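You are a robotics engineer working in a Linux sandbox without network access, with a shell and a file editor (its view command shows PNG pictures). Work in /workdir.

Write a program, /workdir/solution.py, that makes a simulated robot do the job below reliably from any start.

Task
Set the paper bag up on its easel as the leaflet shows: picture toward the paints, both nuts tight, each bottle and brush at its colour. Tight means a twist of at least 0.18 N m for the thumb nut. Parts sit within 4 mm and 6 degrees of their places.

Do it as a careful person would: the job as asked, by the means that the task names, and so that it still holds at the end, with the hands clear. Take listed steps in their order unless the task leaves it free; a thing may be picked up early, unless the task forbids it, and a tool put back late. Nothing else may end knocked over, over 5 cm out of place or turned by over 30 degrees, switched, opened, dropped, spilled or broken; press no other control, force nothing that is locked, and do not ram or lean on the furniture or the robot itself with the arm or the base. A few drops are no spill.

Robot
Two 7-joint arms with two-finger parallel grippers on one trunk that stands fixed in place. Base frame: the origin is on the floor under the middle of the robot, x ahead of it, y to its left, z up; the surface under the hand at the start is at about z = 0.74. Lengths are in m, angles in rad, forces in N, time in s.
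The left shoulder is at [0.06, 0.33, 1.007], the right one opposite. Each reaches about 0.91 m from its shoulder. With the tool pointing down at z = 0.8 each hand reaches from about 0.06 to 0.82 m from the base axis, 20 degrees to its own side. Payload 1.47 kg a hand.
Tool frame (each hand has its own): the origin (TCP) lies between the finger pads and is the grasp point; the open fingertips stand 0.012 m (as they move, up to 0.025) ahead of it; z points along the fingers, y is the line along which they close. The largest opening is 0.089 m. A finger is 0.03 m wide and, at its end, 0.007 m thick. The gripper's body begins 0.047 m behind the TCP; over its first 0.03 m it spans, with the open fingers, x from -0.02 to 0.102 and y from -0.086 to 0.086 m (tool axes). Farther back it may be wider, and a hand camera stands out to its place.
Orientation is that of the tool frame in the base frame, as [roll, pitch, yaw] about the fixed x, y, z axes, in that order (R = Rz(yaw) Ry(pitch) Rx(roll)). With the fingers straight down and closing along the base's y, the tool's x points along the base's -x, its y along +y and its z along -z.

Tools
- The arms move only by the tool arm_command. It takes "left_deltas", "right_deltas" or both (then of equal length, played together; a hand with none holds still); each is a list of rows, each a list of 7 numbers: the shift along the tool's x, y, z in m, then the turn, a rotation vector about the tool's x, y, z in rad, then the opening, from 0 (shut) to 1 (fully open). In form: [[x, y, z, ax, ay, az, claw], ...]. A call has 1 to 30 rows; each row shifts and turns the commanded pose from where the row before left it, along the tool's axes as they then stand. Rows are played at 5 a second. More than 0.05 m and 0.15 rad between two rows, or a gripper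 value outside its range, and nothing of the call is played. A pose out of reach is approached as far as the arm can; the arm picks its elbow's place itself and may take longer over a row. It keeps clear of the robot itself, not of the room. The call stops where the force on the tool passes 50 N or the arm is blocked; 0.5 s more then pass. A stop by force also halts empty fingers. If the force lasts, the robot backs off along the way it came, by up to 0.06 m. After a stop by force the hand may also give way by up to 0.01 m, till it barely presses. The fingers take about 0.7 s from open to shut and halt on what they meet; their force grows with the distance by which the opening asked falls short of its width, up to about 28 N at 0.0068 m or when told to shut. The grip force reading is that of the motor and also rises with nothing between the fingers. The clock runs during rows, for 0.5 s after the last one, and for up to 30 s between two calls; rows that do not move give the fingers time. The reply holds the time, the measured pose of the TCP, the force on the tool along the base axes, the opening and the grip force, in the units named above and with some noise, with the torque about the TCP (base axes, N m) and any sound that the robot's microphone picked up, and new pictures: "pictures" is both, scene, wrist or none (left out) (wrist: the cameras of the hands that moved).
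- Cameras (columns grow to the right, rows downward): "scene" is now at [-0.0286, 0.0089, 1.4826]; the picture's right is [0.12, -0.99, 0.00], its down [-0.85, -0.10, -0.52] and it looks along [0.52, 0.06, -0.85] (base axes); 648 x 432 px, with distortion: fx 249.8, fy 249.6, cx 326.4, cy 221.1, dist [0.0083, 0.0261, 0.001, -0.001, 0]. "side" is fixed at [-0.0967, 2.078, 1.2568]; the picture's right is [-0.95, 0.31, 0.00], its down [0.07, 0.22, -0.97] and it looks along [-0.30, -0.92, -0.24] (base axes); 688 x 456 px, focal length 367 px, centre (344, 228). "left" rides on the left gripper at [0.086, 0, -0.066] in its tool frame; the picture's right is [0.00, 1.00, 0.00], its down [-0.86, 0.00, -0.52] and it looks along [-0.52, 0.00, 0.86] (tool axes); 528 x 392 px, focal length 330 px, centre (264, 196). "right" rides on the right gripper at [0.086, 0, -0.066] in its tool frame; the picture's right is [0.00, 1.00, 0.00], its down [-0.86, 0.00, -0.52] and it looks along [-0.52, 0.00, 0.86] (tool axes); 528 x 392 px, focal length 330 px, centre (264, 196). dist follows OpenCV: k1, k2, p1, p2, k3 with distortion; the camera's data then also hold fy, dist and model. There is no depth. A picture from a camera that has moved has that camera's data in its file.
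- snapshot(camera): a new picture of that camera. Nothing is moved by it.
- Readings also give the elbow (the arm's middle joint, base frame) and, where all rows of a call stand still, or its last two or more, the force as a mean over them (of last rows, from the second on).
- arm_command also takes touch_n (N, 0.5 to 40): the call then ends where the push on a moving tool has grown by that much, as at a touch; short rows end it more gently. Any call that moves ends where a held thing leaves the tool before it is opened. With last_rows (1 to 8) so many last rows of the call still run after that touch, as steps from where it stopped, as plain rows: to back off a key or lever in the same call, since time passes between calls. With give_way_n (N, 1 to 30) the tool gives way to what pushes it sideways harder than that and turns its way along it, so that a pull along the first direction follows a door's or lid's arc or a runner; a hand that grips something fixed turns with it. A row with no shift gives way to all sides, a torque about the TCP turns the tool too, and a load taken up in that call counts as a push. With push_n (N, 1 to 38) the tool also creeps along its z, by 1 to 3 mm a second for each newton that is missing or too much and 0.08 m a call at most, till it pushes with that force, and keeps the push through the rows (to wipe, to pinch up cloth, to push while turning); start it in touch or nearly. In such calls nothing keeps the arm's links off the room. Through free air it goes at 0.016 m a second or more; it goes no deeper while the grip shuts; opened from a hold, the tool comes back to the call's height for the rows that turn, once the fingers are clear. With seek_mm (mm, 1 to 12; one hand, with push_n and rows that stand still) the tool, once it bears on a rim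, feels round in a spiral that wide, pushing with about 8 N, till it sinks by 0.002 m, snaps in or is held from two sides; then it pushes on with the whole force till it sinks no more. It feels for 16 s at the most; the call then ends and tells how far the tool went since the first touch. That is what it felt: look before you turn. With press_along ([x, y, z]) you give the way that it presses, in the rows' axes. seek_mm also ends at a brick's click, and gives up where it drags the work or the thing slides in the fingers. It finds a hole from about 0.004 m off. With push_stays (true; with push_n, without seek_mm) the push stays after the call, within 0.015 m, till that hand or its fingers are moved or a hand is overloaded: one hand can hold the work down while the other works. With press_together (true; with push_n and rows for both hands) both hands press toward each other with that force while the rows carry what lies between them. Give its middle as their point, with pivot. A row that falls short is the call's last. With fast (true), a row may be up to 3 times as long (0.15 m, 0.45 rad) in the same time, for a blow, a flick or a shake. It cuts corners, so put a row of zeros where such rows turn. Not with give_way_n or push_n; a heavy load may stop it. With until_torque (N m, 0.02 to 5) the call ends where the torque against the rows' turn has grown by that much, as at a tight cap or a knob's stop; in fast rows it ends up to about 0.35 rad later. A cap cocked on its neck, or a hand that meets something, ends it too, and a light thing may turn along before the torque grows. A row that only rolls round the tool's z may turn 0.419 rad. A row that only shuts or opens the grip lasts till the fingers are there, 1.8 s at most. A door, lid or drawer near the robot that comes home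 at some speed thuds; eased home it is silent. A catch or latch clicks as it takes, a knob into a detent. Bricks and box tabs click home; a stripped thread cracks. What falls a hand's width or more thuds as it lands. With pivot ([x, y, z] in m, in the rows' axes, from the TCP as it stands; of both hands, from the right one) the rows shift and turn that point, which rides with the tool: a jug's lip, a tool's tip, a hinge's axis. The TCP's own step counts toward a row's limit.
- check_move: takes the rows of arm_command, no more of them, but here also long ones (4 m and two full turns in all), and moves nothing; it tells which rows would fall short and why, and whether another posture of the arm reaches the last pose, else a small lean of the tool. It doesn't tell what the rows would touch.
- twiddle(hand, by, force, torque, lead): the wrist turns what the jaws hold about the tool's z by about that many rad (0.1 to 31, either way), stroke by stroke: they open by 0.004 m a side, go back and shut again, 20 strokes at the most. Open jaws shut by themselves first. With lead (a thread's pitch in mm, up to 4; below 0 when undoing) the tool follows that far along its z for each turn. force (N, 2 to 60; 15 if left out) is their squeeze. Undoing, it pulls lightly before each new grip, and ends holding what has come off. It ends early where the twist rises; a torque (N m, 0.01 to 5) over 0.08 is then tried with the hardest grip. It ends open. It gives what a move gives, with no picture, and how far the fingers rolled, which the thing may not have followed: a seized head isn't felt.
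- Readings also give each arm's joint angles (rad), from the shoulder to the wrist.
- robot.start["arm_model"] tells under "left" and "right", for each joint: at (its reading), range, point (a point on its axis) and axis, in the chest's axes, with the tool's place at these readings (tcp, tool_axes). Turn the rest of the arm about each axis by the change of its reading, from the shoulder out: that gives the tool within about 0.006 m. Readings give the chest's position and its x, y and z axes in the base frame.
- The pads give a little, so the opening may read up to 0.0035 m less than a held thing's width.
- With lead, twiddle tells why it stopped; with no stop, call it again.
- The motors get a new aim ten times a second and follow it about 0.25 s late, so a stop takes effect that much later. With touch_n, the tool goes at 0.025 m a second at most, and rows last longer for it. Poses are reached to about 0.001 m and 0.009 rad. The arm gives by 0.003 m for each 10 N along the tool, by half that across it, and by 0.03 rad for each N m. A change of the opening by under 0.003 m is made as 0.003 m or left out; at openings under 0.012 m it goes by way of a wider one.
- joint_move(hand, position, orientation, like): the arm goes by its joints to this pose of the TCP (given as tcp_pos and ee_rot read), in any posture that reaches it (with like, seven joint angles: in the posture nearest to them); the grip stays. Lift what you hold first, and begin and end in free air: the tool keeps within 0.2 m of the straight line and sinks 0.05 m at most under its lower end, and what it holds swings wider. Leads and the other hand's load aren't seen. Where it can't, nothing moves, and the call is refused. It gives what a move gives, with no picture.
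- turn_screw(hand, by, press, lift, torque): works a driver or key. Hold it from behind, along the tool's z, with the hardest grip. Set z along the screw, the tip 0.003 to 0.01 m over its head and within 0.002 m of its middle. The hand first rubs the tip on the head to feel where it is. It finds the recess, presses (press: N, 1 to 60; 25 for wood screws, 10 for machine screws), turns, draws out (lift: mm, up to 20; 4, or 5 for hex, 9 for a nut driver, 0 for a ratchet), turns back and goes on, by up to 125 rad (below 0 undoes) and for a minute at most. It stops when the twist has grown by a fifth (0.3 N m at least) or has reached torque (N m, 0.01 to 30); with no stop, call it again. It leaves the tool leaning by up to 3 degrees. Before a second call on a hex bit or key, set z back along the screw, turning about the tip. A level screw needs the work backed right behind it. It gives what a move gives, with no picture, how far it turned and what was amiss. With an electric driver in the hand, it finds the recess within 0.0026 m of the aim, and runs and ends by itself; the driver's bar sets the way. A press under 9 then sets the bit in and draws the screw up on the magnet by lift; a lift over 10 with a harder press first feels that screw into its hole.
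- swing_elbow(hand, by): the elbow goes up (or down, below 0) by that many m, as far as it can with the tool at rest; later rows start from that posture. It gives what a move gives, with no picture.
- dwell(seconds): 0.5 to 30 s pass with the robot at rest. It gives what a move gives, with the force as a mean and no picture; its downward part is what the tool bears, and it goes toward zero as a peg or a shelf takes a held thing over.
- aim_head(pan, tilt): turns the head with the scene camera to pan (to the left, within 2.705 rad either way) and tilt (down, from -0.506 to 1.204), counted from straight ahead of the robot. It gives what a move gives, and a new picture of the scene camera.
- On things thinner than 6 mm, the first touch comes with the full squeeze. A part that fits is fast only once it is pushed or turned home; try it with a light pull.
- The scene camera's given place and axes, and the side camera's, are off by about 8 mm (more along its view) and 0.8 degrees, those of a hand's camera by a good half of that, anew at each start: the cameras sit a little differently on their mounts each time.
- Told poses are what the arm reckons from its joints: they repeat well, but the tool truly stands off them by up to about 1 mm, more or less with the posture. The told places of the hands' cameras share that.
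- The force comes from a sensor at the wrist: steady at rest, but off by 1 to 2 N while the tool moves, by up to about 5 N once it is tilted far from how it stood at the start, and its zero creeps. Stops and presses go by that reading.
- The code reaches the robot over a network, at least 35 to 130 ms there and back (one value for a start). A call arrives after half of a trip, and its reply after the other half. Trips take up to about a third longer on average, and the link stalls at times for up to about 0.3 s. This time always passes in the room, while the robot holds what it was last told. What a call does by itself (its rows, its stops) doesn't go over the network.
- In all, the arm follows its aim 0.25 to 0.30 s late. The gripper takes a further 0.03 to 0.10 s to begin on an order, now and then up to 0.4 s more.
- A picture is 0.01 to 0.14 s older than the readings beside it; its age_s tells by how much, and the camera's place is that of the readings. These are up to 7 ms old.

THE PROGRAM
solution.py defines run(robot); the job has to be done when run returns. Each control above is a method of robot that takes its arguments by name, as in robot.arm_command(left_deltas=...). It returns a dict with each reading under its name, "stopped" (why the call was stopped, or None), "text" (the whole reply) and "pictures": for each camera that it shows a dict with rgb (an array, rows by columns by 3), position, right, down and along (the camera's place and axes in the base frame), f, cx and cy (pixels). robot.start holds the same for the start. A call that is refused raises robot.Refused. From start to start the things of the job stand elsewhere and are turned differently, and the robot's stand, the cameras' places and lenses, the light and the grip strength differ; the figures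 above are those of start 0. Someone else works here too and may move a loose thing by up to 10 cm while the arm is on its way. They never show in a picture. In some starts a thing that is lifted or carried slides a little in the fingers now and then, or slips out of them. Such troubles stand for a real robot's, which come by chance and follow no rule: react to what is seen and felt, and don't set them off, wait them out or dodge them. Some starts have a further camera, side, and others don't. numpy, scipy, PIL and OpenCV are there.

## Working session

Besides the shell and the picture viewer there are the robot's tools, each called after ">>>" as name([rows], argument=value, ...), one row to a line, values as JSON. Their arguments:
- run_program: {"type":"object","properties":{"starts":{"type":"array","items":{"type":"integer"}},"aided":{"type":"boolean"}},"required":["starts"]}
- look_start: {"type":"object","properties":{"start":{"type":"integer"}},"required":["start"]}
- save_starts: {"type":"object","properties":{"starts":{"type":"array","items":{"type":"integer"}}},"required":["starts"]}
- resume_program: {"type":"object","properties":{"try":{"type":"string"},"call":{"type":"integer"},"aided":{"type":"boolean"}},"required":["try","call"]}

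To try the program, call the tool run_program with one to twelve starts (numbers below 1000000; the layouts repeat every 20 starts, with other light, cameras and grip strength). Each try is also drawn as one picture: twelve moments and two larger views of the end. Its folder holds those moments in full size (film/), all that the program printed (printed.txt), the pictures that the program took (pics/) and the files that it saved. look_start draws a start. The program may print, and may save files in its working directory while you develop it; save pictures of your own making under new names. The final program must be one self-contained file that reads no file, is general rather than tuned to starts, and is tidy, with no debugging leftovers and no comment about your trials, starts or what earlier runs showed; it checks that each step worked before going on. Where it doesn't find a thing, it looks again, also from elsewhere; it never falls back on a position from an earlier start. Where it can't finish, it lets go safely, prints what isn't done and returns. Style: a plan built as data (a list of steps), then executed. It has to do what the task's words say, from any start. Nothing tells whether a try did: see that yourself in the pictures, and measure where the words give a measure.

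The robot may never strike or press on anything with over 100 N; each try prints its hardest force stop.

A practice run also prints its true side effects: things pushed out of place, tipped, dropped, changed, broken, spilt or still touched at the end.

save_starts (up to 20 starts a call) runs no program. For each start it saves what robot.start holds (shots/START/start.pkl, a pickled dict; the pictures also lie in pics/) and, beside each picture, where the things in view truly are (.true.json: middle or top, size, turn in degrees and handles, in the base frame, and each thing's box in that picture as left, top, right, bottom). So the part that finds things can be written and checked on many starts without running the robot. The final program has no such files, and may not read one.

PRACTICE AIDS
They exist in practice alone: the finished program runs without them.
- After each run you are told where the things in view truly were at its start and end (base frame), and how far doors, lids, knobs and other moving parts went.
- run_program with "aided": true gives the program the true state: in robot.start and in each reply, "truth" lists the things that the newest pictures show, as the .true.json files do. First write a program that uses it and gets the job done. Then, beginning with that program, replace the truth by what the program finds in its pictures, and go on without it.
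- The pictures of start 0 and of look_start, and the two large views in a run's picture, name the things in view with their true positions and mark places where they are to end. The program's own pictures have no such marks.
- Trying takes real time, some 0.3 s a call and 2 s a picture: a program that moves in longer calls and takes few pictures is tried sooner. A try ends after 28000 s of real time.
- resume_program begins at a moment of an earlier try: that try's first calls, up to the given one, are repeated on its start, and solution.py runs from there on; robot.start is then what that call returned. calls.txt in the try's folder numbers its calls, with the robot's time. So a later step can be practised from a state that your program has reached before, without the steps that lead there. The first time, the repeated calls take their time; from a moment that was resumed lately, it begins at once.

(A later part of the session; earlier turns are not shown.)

```bash
cat /tmp/bash_jobs.1000/8686940260bf/stdout | cut -c1-330
```

```text
015_start103 105s [ 0.51  0.36 -0.26] ['right nut [-1.3  1.4  0.1] tilt 47+0', 'green bottle [-0.8  1.5 -0.1] tilt 0+0', 'black brush [-0.6  1.7  0. ] tilt 0+0', 'blue brush [-0.7  1.6  0. ] tilt 0+0']
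015_start116 105s [0.04 0.09 0.08] []
016_start125 104s [ 0.42 -0.34 -0.14] []
015_start118 100s [ 0.4  -0.33 -0.02] []
016_start131 101s [ 0.09  0.74 -0.17] ['right nut [-1.7  0.5 -0.1] tilt 0+0', 'red bottle [-1.4  0.8 -0.2] tilt 0+0', 'green bottle [-1.5  0.6 -0.2] tilt 0+0']
015_start107 98s [ 0.23 -0.2   0.09] []
start 1 robot time 874 calls 334 cpu 40 swings 1 jm 12 j2 49 limits set() elbow y rel -281
start 2 robot time 875 calls 333 cpu 27 swings 1 jm 16 j2 72 limits set() elbow y rel -383
start 4 robot time 837 calls 328 cpu 32 swings 0 jm 8 j2 51 limits set() elbow y rel -307
start 5 robot time 865 calls 334 cpu 25 swings 1 jm 9 j2 60 limits set() elbow y rel -476
start 6 robot time 874 calls 337 cpu 29 swings 1 jm 11 j2 47 limits set() elbow y rel -377
      place l tilt 50 cam [ 0.   0.6 -0.8] slack 16 roll 75 bend 87 SPARE HIDDEN 0.2
      place l tilt 50 cam [ 0.   0.6 -0.8] slack 16 roll 75 bend 87 SPARE HIDDEN 0.2
      place l tilt 50 cam [ 0.   0.6 -0.8] slack 16 roll 75 bend 87 SPARE HIDDEN 0.2
      place l tilt 50 cam [ 0.   0.6 -0.8] slack 16 roll 75 bend 87 SPARE HIDDEN 0.2
      place l tilt 50 cam [ 0.   0.6 -0.8] slack 16 roll 75 bend 87 SPARE HIDDEN 0.2
Trying to slide the bag in: the bag is not in its place
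      place l tilt 50 cam [ 0.   0.6 -0.8] slack 16 roll 75 bend 87 SPARE HIDDEN 0.2
      place l tilt 50 cam [ 0.   0.6 -0.8] slack 16 roll 75 bend 87 SPARE HIDDEN 0.2
      place l tilt 50 cam [ 0.   0.6 -0.8] slack 16 roll 75 bend 87 SPARE HIDDEN 0.2
      place l tilt 50 cam [ 0.   0.6 -0.8] slack 16 roll 75 bend 87 SPARE HIDDEN 0.2
      place l tilt 50 cam [ 0.   0.6 -0.8] slack 16 roll 75 bend 87 SPARE HIDDEN 0.2
Trying to slide the bag in: the bag is not in its place
      place l tilt 50 cam [ 0.   0.6 -0.8] slack 16 roll 75 bend 87 SPARE HIDDEN 0.2
      place l tilt 50 cam [ 0.   0.6 -0.8] slack 16 roll 75 bend 87 SPARE HIDDEN 0.2
      place l tilt 50 cam [ 0.   0.6 -0.8] slack 16 roll 75 bend 87 SPARE HIDDEN 0.2
      place l tilt 50 cam [ 0.   0.6 -0.8] slack 16 roll 75 bend 87 SPARE HIDDEN 0.2
      place l tilt 50 cam [ 0.   0.6 -0.8] slack 16 roll 75 bend 87 SPARE HIDDEN 0.2
Trying to slide the bag in: the bag is not in its place
      place l tilt 50 cam [ 0.   0.6 -0.8] slack 16 roll 75 bend 87 SPARE HIDDEN 0.2
      place l tilt 50 cam [ 0.   0.6 -0.8] slack 16 roll 75 bend 87 SPARE HIDDEN 0.2
      place l tilt 50 cam [ 0.   0.6 -0.8] slack 16 roll 75 bend 87 SPARE HIDDEN 0.2
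      place l tilt 50 cam [ 0.   0.6 -0.8] slack 16 roll 75 bend 87 SPARE HIDDEN 0.2
      place l tilt 50 cam [ 0.   0.6 -0.8] slack 16 roll 75 bend 87 SPARE HIDDEN 0.2
Trying to slide the bag in: the bag is not in its place
      place l tilt 50 cam [ 0.   0.6 -0.8] slack 16 roll 75 bend 87 SPARE HIDDEN 0.2
      place l tilt 50 cam [ 0.   0.6 -0.8] slack 16 roll 75 bend 87 SPARE HIDDEN 0.2
      place l tilt 50 cam [ 0.   0.6 -0.8] slack 16 roll 75 bend 87 SPARE HIDDEN 0.2
      place l tilt 50 cam [ 0.   0.6 -0.8] slack 16 roll 75 bend 87 SPARE HIDDEN 0.2
      place l tilt 50 cam [ 0.   0.6 -0.8] slack 16 roll 75 bend 87 SPARE HIDDEN 0.2
Trying to slide the bag in: the bag is not in its place
      place l tilt 50 cam [ 0.   0.6 -0.8] slack 16 roll 75 bend 87 SPARE HIDDEN 0.2
      place l tilt 50 cam [ 0.   0.6 -0.8] slack 16 roll 75 bend 87 SPARE HIDDEN 0.2
      place l tilt 50 cam [ 0.   0.6 -0.8] slack 16 roll 75 bend 87 SPARE HIDDEN 0.2
      place l tilt 50 cam [ 0.   0.6 -0.8] slack 16 roll 75 bend 87 SPARE HIDDEN 0.2
      place l tilt 50 cam [ 0.   0.6 -0.8] slack 16 roll 75 bend 87 SPARE HIDDEN 0.2
Trying to slide the bag in: the bag is not in its place
      place l tilt 50 cam [ 0.   0.6 -0.8] slack 16 roll 75 bend 87 SPARE HIDDEN 0.2
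      place l tilt 50 cam [ 0.   0.6 -0.8] slack 16 roll 75 bend 87 SPARE HIDDEN 0.2
      place l tilt 50 cam [ 0.   0.6 -0.8] slack 16 roll 75 bend 87 SPARE HIDDEN 0.2
      place l tilt 50 cam [ 0.   0.6 -0.8] slack 16 roll 75 bend 87 SPARE HIDDEN 0.2
      place l tilt 50 cam [ 0.   0.6 -0.8] slack 16 roll 75 bend 87 SPARE HIDDEN 0.2
Trying to slide the bag in: the bag is not in its place
      place l tilt 50 cam [ 0.   0.6 -0.8] slack 16 roll 75 bend 87 SPARE HIDDEN 0.2
      place l tilt 50 cam [ 0.   0.6 -0.8] slack 16 roll 75 bend 87 SPARE HIDDEN 0.2
      place l tilt 50 cam [ 0.   0.6 -0.8] slack 16 roll 75 bend 87 SPARE HIDDEN 0.2
      place l tilt 50 cam [ 0.   0.6 -0.8] slack 16 roll 75 bend 87 SPARE HIDDEN 0.2
      place l tilt 50 cam [ 0.   0.6 -0.8] slack 16 roll 75 bend 87 SPARE HIDDEN 0.2
Trying to slide the bag in: the bag is not in its place
      place l tilt 50 cam [ 0.   0.6 -0.8] slack 16 roll 75 bend 87 SPARE HIDDEN 0.2
      place l tilt 50 cam [ 0.   0.6 -0.8] slack 16 roll 75 bend 87 SPARE HIDDEN 0.2
      place l tilt 50 cam [ 0.   0.6 -0.8] slack 16 roll 75 bend 87 SPARE HIDDEN 0.2
      place l tilt 50 cam [ 0.   0.6 -0.8] slack 16 roll 75 bend 87 SPARE HIDDEN 0.2
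      place l tilt 50 cam [ 0.   0.6 -0.8] slack 16 roll 75 bend 87 SPARE HIDDEN 0.2
Trying to slide the bag in: the bag is not in its place
      place l tilt 50 cam [ 0.   0.6 -0.8] slack 16 roll 75 bend 87 SPARE HIDDEN 0.2
      place l tilt 50 cam [ 0.   0.6 -0.8] slack 16 roll 75 bend 87 SPARE HIDDEN 0.2
      place l tilt 50 cam [ 0.   0.6 -0.8] slack 16 roll 75 bend 87 SPARE HIDDEN 0.2
      place l tilt 50 cam [ 0.   0.6 -0.8] slack 16 roll 75 bend 87 SPARE HIDDEN 0.2
      place l tilt 50 cam [ 0.   0.6 -0.8] slack 16 roll 75 bend 87 SPARE HIDDEN 0.2
Trying to slide the bag in: the bag is not in its place
   STRAIGHT left [ -5.  60. -14.  29.  62. 100.  83.] l tilt 50 cam [-0.   0.6 -0.8] slack 1 roll 85 bend 97 [ 749.  242. 1028.] ['get_clear', 'back_off', 'play']
   STRAIGHT left [ -6.  62. -13.  25.  62. 101.  85.] l tilt 50 cam [-0.   0.6 -0.8] slack -0 roll 85 bend 98 [ 749.  242. 1032.] ['get_clear', 'back_off', 'play']
   STRAIGHT left [ -8.  65. -12.  18.  62. 103.  88.] l tilt 50 cam [-0.   0.6 -0.8] slack -2 roll 85 bend 98 [ 749.  245. 1035.] ['get_clear', 'back_off', 'play']
   STRAIGHT left [ -8.  61. -10.  25.  59. 102.  85.] l tilt 50 cam [-0.   0.6 -0.8] slack -4 roll 85 bend 99 [ 749.  251. 1041.] ['get_clear', 'back_off', 'play']
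   STRAIGHT left [-12.  75.  -6.  -0.  59. 108.  95.] l tilt 50 cam [-0.   0.6 -0.8] slack -6 roll 85 bend 99 [ 749.  255. 1043.] ['get_clear', 'back_off', 'play']
   NOWAY [-12.  75.  -6.  -0.  59. 108.  95.] l tilt 50 cam [ 0.   0.6 -0.8] slack -6 roll 85 bend 99 [ 749.  255. 1043.] -> l tilt 0 cam [-0.9  0.5  0. ] slack 215 roll 109 bend 90 [ 300.  540. 1120.] room [ 8. 60.] ['e
   NOWAY [-12.  75.  -6.  -0.  59. 108.  95.] l tilt 50 cam [ 0.   0.6 -0.8] slack -6 roll 85 bend 99 [ 749.  255. 1043.] -> l tilt 0 cam [-0.5  0.9  0. ] slack 215 roll 79 bend 90 [ 300.  540. 1120.] room [ 8. 60.] ['el
   NOWAY [-12.  75.  -6.  -0.  59. 108.  95.] l tilt 50 cam [ 0.   0.6 -0.8] slack -6 roll 85 bend 99 [ 749.  255. 1043.] -> l tilt 0 cam [-0.5  0.9  0. ] slack 223 roll 93 bend 91 [ 330.  470. 1120.] room [ 8. 60.] ['el
   NOWAY [-12.  75.  -6.  -0.  59. 108.  95.] l tilt 50 cam [ 0.   0.6 -0.8] slack -6 roll 85 bend 99 [ 749.  255. 1043.] -> l tilt 0 cam [0. 1. 0.] slack 215 roll 49 bend 90 [ 300.  540. 1120.] room [ 8. 60.] ['elbow', 
   NOWAY [-12.  75.  -6.  -0.  59. 108.  95.] l tilt 50 cam [ 0.   0.6 -0.8] slack -6 roll 85 bend 99 [ 749.  255. 1043.] -> l tilt 0 cam [-1.  0.  0.] slack 215 roll 139 bend 90 [ 300.  540. 1120.] room [ 8. 60.] ['elbo
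   NOWAY [-12.  75.  -6.  -0.  59. 108.  95.] l tilt 50 cam [ 0.   0.6 -0.8] slack -6 roll 85 bend 99 [ 749.  255. 1043.] -> l tilt 0 cam [-0.9  0.5  0. ] slack 215 roll 109 bend 90 [ 300.  540. 1120.] room [ 8. 60.] ['e
   NOWAY [-12.  75.  -6.  -0.  59. 108.  95.] l tilt 50 cam [ 0.   0.6 -0.8] slack -6 roll 85 bend 99 [ 749.  255. 1043.] -> l tilt 0 cam [-0.5  0.9  0. ] slack 215 roll 79 bend 90 [ 300.  540. 1120.] room [ 8. 60.] ['el
   NOWAY [-12.  75.  -6.  -0.  59. 108.  95.] l tilt 50 cam [ 0.   0.6 -0.8] slack -6 roll 85 bend 99 [ 749.  255. 1043.] -> l tilt 0 cam [-0.5  0.9  0. ] slack 223 roll 93 bend 91 [ 330.  470. 1120.] room [ 8. 60.] ['el
   NOWAY [-12.  75.  -6.  -0.  59. 108.  95.] l tilt 50 cam [ 0.   0.6 -0.8] slack -6 roll 85 bend 99 [ 749.  255. 1043.] -> l tilt 0 cam [0. 1. 0.] slack 215 roll 49 bend 90 [ 300.  540. 1120.] room [ 8. 60.] ['elbow', 
   NOWAY [-12.  75.  -6.  -0.  59. 108.  95.] l tilt 50 cam [ 0.   0.6 -0.8] slack -6 roll 85 bend 99 [ 749.  255. 1043.] -> l tilt 0 cam [-1.  0.  0.] slack 215 roll 139 bend 90 [ 300.  540. 1120.] room [ 8. 60.] ['elbo
Trying to take the hands clear: the left hand finds no place to go to
   NOWAY [-12.  75.  -6.  -0.  59. 108.  95.] l tilt 50 cam [ 0.   0.6 -0.8] slack -6 roll 85 bend 99 [ 749.  255. 1043.] -> l tilt 0 cam [-0.9  0.5  0. ] slack 215 roll 109 bend 90 [ 300.  540. 1120.] room [ 8. 60.] ['e
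   NOWAY [-12.  75.  -6.  -0.  59. 108.  95.] l tilt 50 cam [ 0.   0.6 -0.8] slack -6 roll 85 bend 99 [ 749.  255. 1043.] -> l tilt 0 cam [-0.5  0.9  0. ] slack 215 roll 79 bend 90 [ 300.  540. 1120.] room [ 8. 60.] ['el
   NOWAY [-12.  75.  -6.  -0.  59. 108.  95.] l tilt 50 cam [ 0.   0.6 -0.8] slack -6 roll 85 bend 99 [ 749.  255. 1043.] -> l tilt 0 cam [-0.5  0.9  0. ] slack 223 roll 93 bend 91 [ 330.  470. 1120.] room [ 8. 60.] ['el
   NOWAY [-12.  75.  -6.  -0.  59. 108.  95.] l tilt 50 cam [ 0.   0.6 -0.8] slack -6 roll 85 bend 99 [ 749.  255. 1043.] -> l tilt 0 cam [0. 1. 0.] slack 215 roll 49 bend 90 [ 300.  540. 1120.] room [ 8. 60.] ['elbow', 
   NOWAY [-12.  75.  -6.  -0.  59. 108.  95.] l tilt 50 cam [ 0.   0.6 -0.8] slack -6 roll 85 bend 99 [ 749.  255. 1043.] -> l tilt 0 cam [-1.  0.  0.] slack 215 roll 139 bend 90 [ 300.  540. 1120.] room [ 8. 60.] ['elbo
   NOWAY [-12.  75.  -6.  -0.  59. 108.  95.] l tilt 50 cam [ 0.   0.6 -0.8] slack -6 roll 85 bend 99 [ 749.  255. 1043.] -> l tilt 0 cam [-0.9  0.5  0. ] slack 215 roll 109 bend 90 [ 300.  540. 1120.] room [ 8. 60.] ['e
   NOWAY [-12.  75.  -6.  -0.  59. 108.  95.] l tilt 50 cam [ 0.   0.6 -0.8] slack -6 roll 85 bend 99 [ 749.  255. 1043.] -> l tilt 0 cam [-0.5  0.9  0. ] slack 215 roll 79 bend 90 [ 300.  540. 1120.] room [ 8. 60.] ['el
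   NOWAY [-12.  75.  -6.  -0.  59. 108.  95.] l tilt 50 cam [ 0.   0.6 -0.8] slack -6 roll 85 bend 99 [ 749.  255. 1043.] -> l tilt 0 cam [-0.5  0.9  0. ] slack 223 roll 93 bend 91 [ 330.  470. 1120.] room [ 8. 60.] ['el
   NOWAY [-12.  75.  -6.  -0.  59. 108.  95.] l tilt 50 cam [ 0.   0.6 -0.8] slack -6 roll 85 bend 99 [ 749.  255. 1043.] -> l tilt 0 cam [0. 1. 0.] slack 215 roll 49 bend 90 [ 300.  540. 1120.] room [ 8. 60.] ['elbow', 
   NOWAY [-12.  75.  -6.  -0.  59. 108.  95.] l tilt 50 cam [ 0.   0.6 -0.8] slack -6 roll 85 bend 99 [ 749.  255. 1043.] -> l tilt 0 cam [-1.  0.  0.] slack 215 roll 139 bend 90 [ 300.  540. 1120.] room [ 8. 60.] ['elbo
Trying to take the hands clear: the left hand finds no place to go to
   NOWAY [-12.  75.  -6.  -0.  59. 108.  95.] l tilt 50 cam [ 0.   0.6 -0.8] slack -6 roll 85 bend 99 [ 749.  255. 1043.] -> l tilt 0 cam [-0.9  0.5  0. ] slack 215 roll 109 bend 90 [ 300.  540. 1120.] room [ 8. 60.] ['e
   NOWAY [-12.  75.  -6.  -0.  59. 108.  95.] l tilt 50 cam [ 0.   0.6 -0.8] slack -6 roll 85 bend 99 [ 749.  255. 1043.] -> l tilt 0 cam [-0.5  0.9  0. ] slack 215 roll 79 bend 90 [ 300.  540. 1120.] room [ 8. 60.] ['el
   NOWAY [-12.  75.  -6.  -0.  59. 108.  95.] l tilt 50 cam [ 0.   0.6 -0.8] slack -6 roll 85 bend 99 [ 749.  255. 1043.] -> l tilt 0 cam [-0.5  0.9  0. ] slack 223 roll 93 bend 91 [ 330.  470. 1120.] room [ 8. 60.] ['el
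   NOWAY [-12.  75.  -6.  -0.  59. 108.  95.] l tilt 50 cam [ 0.   0.6 -0.8] slack -6 roll 85 bend 99 [ 749.  255. 1043.] -> l tilt 0 cam [0. 1. 0.] slack 215 roll 49 bend 90 [ 300.  540. 1120.] room [ 8. 60.] ['elbow', 
   NOWAY [-12.  75.  -6.  -0.  59. 108.  95.] l tilt 50 cam [ 0.   0.6 -0.8] slack -6 roll 85 bend 99 [ 749.  255. 1043.] -> l tilt 0 cam [-1.  0.  0.] slack 215 roll 139 bend 90 [ 300.  540. 1120.] room [ 8. 60.] ['elbo
   NOWAY [-12.  75.  -6.  -0.  59. 108.  95.] l tilt 50 cam [ 0.   0.6 -0.8] slack -6 roll 85 bend 99 [ 749.  255. 1043.] -> l tilt 0 cam [-0.9  0.5  0. ] slack 215 roll 109 bend 90 [ 300.  540. 1120.] room [ 8. 60.] ['e
   NOWAY [-12.  75.  -6.  -0.  59. 108.  95.] l tilt 50 cam [ 0.   0.6 -0.8] slack -6 roll 85 bend 99 [ 749.  255. 1043.] -> l tilt 0 cam [-0.5  0.9  0. ] slack 215 roll 79 bend 90 [ 300.  540. 1120.] room [ 8. 60.] ['el
   NOWAY [-12.  75.  -6.  -0.  59. 108.  95.] l tilt 50 cam [ 0.   0.6 -0.8] slack -6 roll 85 bend 99 [ 749.  255. 1043.] -> l tilt 0 cam [-0.5  0.9  0. ] slack 223 roll 93 bend 91 [ 330.  470. 1120.] room [ 8. 60.] ['el
   NOWAY [-12.  75.  -6.  -0.  59. 108.  95.] l tilt 50 cam [ 0.   0.6 -0.8] slack -6 roll 85 bend 99 [ 749.  255. 1043.] -> l tilt 0 cam [0. 1. 0.] slack 215 roll 49 bend 90 [ 300.  540. 1120.] room [ 8. 60.] ['elbow', 
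   NOWAY [-12.  75.  -6.  -0.  59. 108.  95.] l tilt 50 cam [ 0.   0.6 -0.8] slack -6 roll 85 bend 99 [ 749.  255. 1043.] -> l tilt 0 cam [-1.  0.  0.] slack 215 roll 139 bend 90 [ 300.  540. 1120.] room [ 8. 60.] ['elbo
Trying to take the hands clear: the left hand finds no place to go to
   NOWAY [-12.  75.  -6.  -0.  59. 108.  95.] l tilt 50 cam [ 0.   0.6 -0.8] slack -6 roll 85 bend 99 [ 749.  255. 1043.] -> l tilt 0 cam [-0.9  0.5  0. ] slack 215 roll 109 bend 90 [ 300.  540. 1120.] room [ 8. 60.] ['e
   NOWAY [-12.  75.  -6.  -0.  59. 108.  95.] l tilt 50 cam [ 0.   0.6 -0.8] slack -6 roll 85 bend 99 [ 749.  255. 1043.] -> l tilt 0 cam [-0.5  0.9  0. ] slack 215 roll 79 bend 90 [ 300.  540. 1120.] room [ 8. 60.] ['el
   NOWAY [-12.  75.  -6.  -0.  59. 108.  95.] l tilt 50 cam [ 0.   0.6 -0.8] slack -6 roll 85 bend 99 [ 749.  255. 1043.] -> l tilt 0 cam [-0.5  0.9  0. ] slack 223 roll 93 bend 91 [ 330.  470. 1120.] room [ 8. 60.] ['el
   NOWAY [-12.  75.  -6.  -0.  59. 108.  95.] l tilt 50 cam [ 0.   0.6 -0.8] slack -6 roll 85 bend 99 [ 749.  255. 1043.] -> l tilt 0 cam [0. 1. 0.] slack 215 roll 49 bend 90 [ 300.  540. 1120.] room [ 8. 60.] ['elbow', 
   NOWAY [-12.  75.  -6.  -0.  59. 108.  95.] l tilt 50 cam [ 0.   0.6 -0.8] slack -6 roll 85 bend 99 [ 749.  255. 1043.] -> l tilt 0 cam [-1.  0.  0.] slack 215 roll 139 bend 90 [ 300.  540. 1120.] room [ 8. 60.] ['elbo
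   NOWAY [-12.  75.  -6.  -0.  59. 108.  95.] l tilt 50 cam [ 0.   0.6 -0.8] slack -6 roll 85 bend 99 [ 749.  255. 1043.] -> l tilt 0 cam [-0.9  0.5  0. ] slack 215 roll 109 bend 90 [ 300.  540. 1120.] room [ 8. 60.] ['e
   NOWAY [-12.  75.  -6.  -0.  59. 108.  95.] l tilt 50 cam [ 0.   0.6 -0.8] slack -6 roll 85 bend 99 [ 749.  255. 1043.] -> l tilt 0 cam [-0.5  0.9  0. ] slack 215 roll 79 bend 90 [ 300.  540. 1120.] room [ 8. 60.] ['el
   NOWAY [-12.  75.  -6.  -0.  59. 108.  95.] l tilt 50 cam [ 0.   0.6 -0.8] slack -6 roll 85 bend 99 [ 749.  255. 1043.] -> l tilt 0 cam [-0.5  0.9  0. ] slack 223 roll 93 bend 91 [ 330.  470. 1120.] room [ 8. 60.] ['el
   NOWAY [-12.  75.  -6.  -0.  59. 108.  95.] l tilt 50 cam [ 0.   0.6 -0.8] slack -6 roll 85 bend 99 [ 749.  255. 1043.] -> l tilt 0 cam [0. 1. 0.] slack 215 roll 49 bend 90 [ 300.  540. 1120.] room [ 8. 60.] ['elbow', 
   NOWAY [-12.  75.  -6.  -0.  59. 108.  95.] l tilt 50 cam [ 0.   0.6 -0.8] slack -6 roll 85 bend 99 [ 749.  255. 1043.] -> l tilt 0 cam [-1.  0.  0.] slack 215 roll 139 bend 90 [ 300.  540. 1120.] room [ 8. 60.] ['elbo
Trying to take the hands clear: the left hand finds no place to go to
   NOWAY [-12.  75.  -6.  -0.  59. 108.  95.] l tilt 50 cam [ 0.   0.6 -0.8] slack -6 roll 85 bend 99 [ 749.  255. 1043.] -> l tilt 0 cam [-0.9  0.5  0. ] slack 215 roll 109 bend 90 [ 300.  540. 1120.] room [ 8. 60.] ['e
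   NOWAY [-12.  75.  -6.  -0.  59. 108.  95.] l tilt 50 cam [ 0.   0.6 -0.8] slack -6 roll 85 bend 99 [ 749.  255. 1043.] -> l tilt 0 cam [-0.5  0.9  0. ] slack 215 roll 79 bend 90 [ 300.  540. 1120.] room [ 8. 60.] ['el
   NOWAY [-12.  75.  -6.  -0.  59. 108.  95.] l tilt 50 cam [ 0.   0.6 -0.8] slack -6 roll 85 bend 99 [ 749.  255. 1043.] -> l tilt 0 cam [-0.5  0.9  0. ] slack 223 roll 93 bend 91 [ 330.  470. 1120.] room [ 8. 60.] ['el
   NOWAY [-12.  75.  -6.  -0.  59. 108.  95.] l tilt 50 cam [ 0.   0.6 -0.8] slack -6 roll 85 bend 99 [ 749.  255. 1043.] -> l tilt 0 cam [0. 1. 0.] slack 215 roll 49 bend 90 [ 300.  540. 1120.] room [ 8. 60.] ['elbow', 
   NOWAY [-12.  75.  -6.  -0.  59. 108.  95.] l tilt 50 cam [ 0.   0.6 -0.8] slack -6 roll 85 bend 99 [ 749.  255. 1043.] -> l tilt 0 cam [-1.  0.  0.] slack 215 roll 139 bend 90 [ 300.  540. 1120.] room [ 8. 60.] ['elbo
   NOWAY [-12.  75.  -6.  -0.  59. 108.  95.] l tilt 50 cam [ 0.   0.6 -0.8] slack -6 roll 85 bend 99 [ 749.  255. 1043.] -> l tilt 0 cam [-0.9  0.5  0. ] slack 215 roll 109 bend 90 [ 300.  540. 1120.] room [ 8. 60.] ['e
   NOWAY [-12.  75.  -6.  -0.  59. 108.  95.] l tilt 50 cam [ 0.   0.6 -0.8] slack -6 roll 85 bend 99 [ 749.  255. 1043.] -> l tilt 0 cam [-0.5  0.9  0. ] slack 215 roll 79 bend 90 [ 300.  540. 1120.] room [ 8. 60.] ['el
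   NOWAY [-12.  75.  -6.  -0.  59. 108.  95.] l tilt 50 cam [ 0.   0.6 -0.8] slack -6 roll 85 bend 99 [ 749.  255. 1043.] -> l tilt 0 cam [-0.5  0.9  0. ] slack 223 roll 93 bend 91 [ 330.  470. 1120.] room [ 8. 60.] ['el
   NOWAY [-12.  75.  -6.  -0.  59. 108.  95.] l tilt 50 cam [ 0.   0.6 -0.8] slack -6 roll 85 bend 99 [ 749.  255. 1043.] -> l tilt 0 cam [0. 1. 0.] slack 215 roll 49 bend 90 [ 300.  540. 1120.] room [ 8. 60.] ['elbow', 
   NOWAY [-12.  75.  -6.  -0.  59. 108.  95.] l tilt 50 cam [ 0.   0.6 -0.8] slack -6 roll 85 bend 99 [ 749.  255. 1043.] -> l tilt 0 cam [-1.  0.  0.] slack 215 roll 139 bend 90 [ 300.  540. 1120.] room [ 8. 60.] ['elbo
Trying to take the hands clear: the left hand finds no place to go to
Not done: slide the bag in, lay the bar on, screw on the left nut, screw on the right nut, take the hands clear.
start 7 robot time 2176 calls 1066 cpu 69 swings 1 jm 16 j2 48 limits set() elbow y rel -377
start 9 robot time 843 calls 327 cpu 27 swings 1 jm 10 j2 47 limits set() elbow y rel -344
start 11 robot time 855 calls 332 cpu 28 swings 1 jm 11 j2 46 limits set() elbow y rel -395
start 12 robot time 843 calls 335 cpu 27 swings 0 jm 12 j2 47 limits set() elbow y rel -531
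start 13 robot time 856 calls 335 cpu 23 swings 0 jm 10 j2 54 limits set() elbow y rel -496
start 14 robot time 858 calls 333 cpu 24 swings 2 jm 13 j2 75 limits set() elbow y rel -487
start 15 robot time 888 calls 359 cpu 27 swings 0 jm 10 j2 58 limits set() elbow y rel -282
   NOWAY [-27. -32.  -0. 121.   0.  91. -87.] r tilt 0 cam [0.5 0.9 0. ] slack 223 roll -87 bend 91 [ 330. -470. 1120.] -> r tilt 36 cam [-0.  -0.8 -0.6] slack 56 roll 107 bend 65 [ 613.   84. 1062.] room [32. 24.] [] ['
start 18 robot time 852 calls 334 cpu 33 swings 0 jm 13 j2 51 limits set() elbow y rel -527
start 19 robot time 883 calls 336 cpu 26 swings 0 jm 16 j2 50 limits set() elbow y rel -449
```

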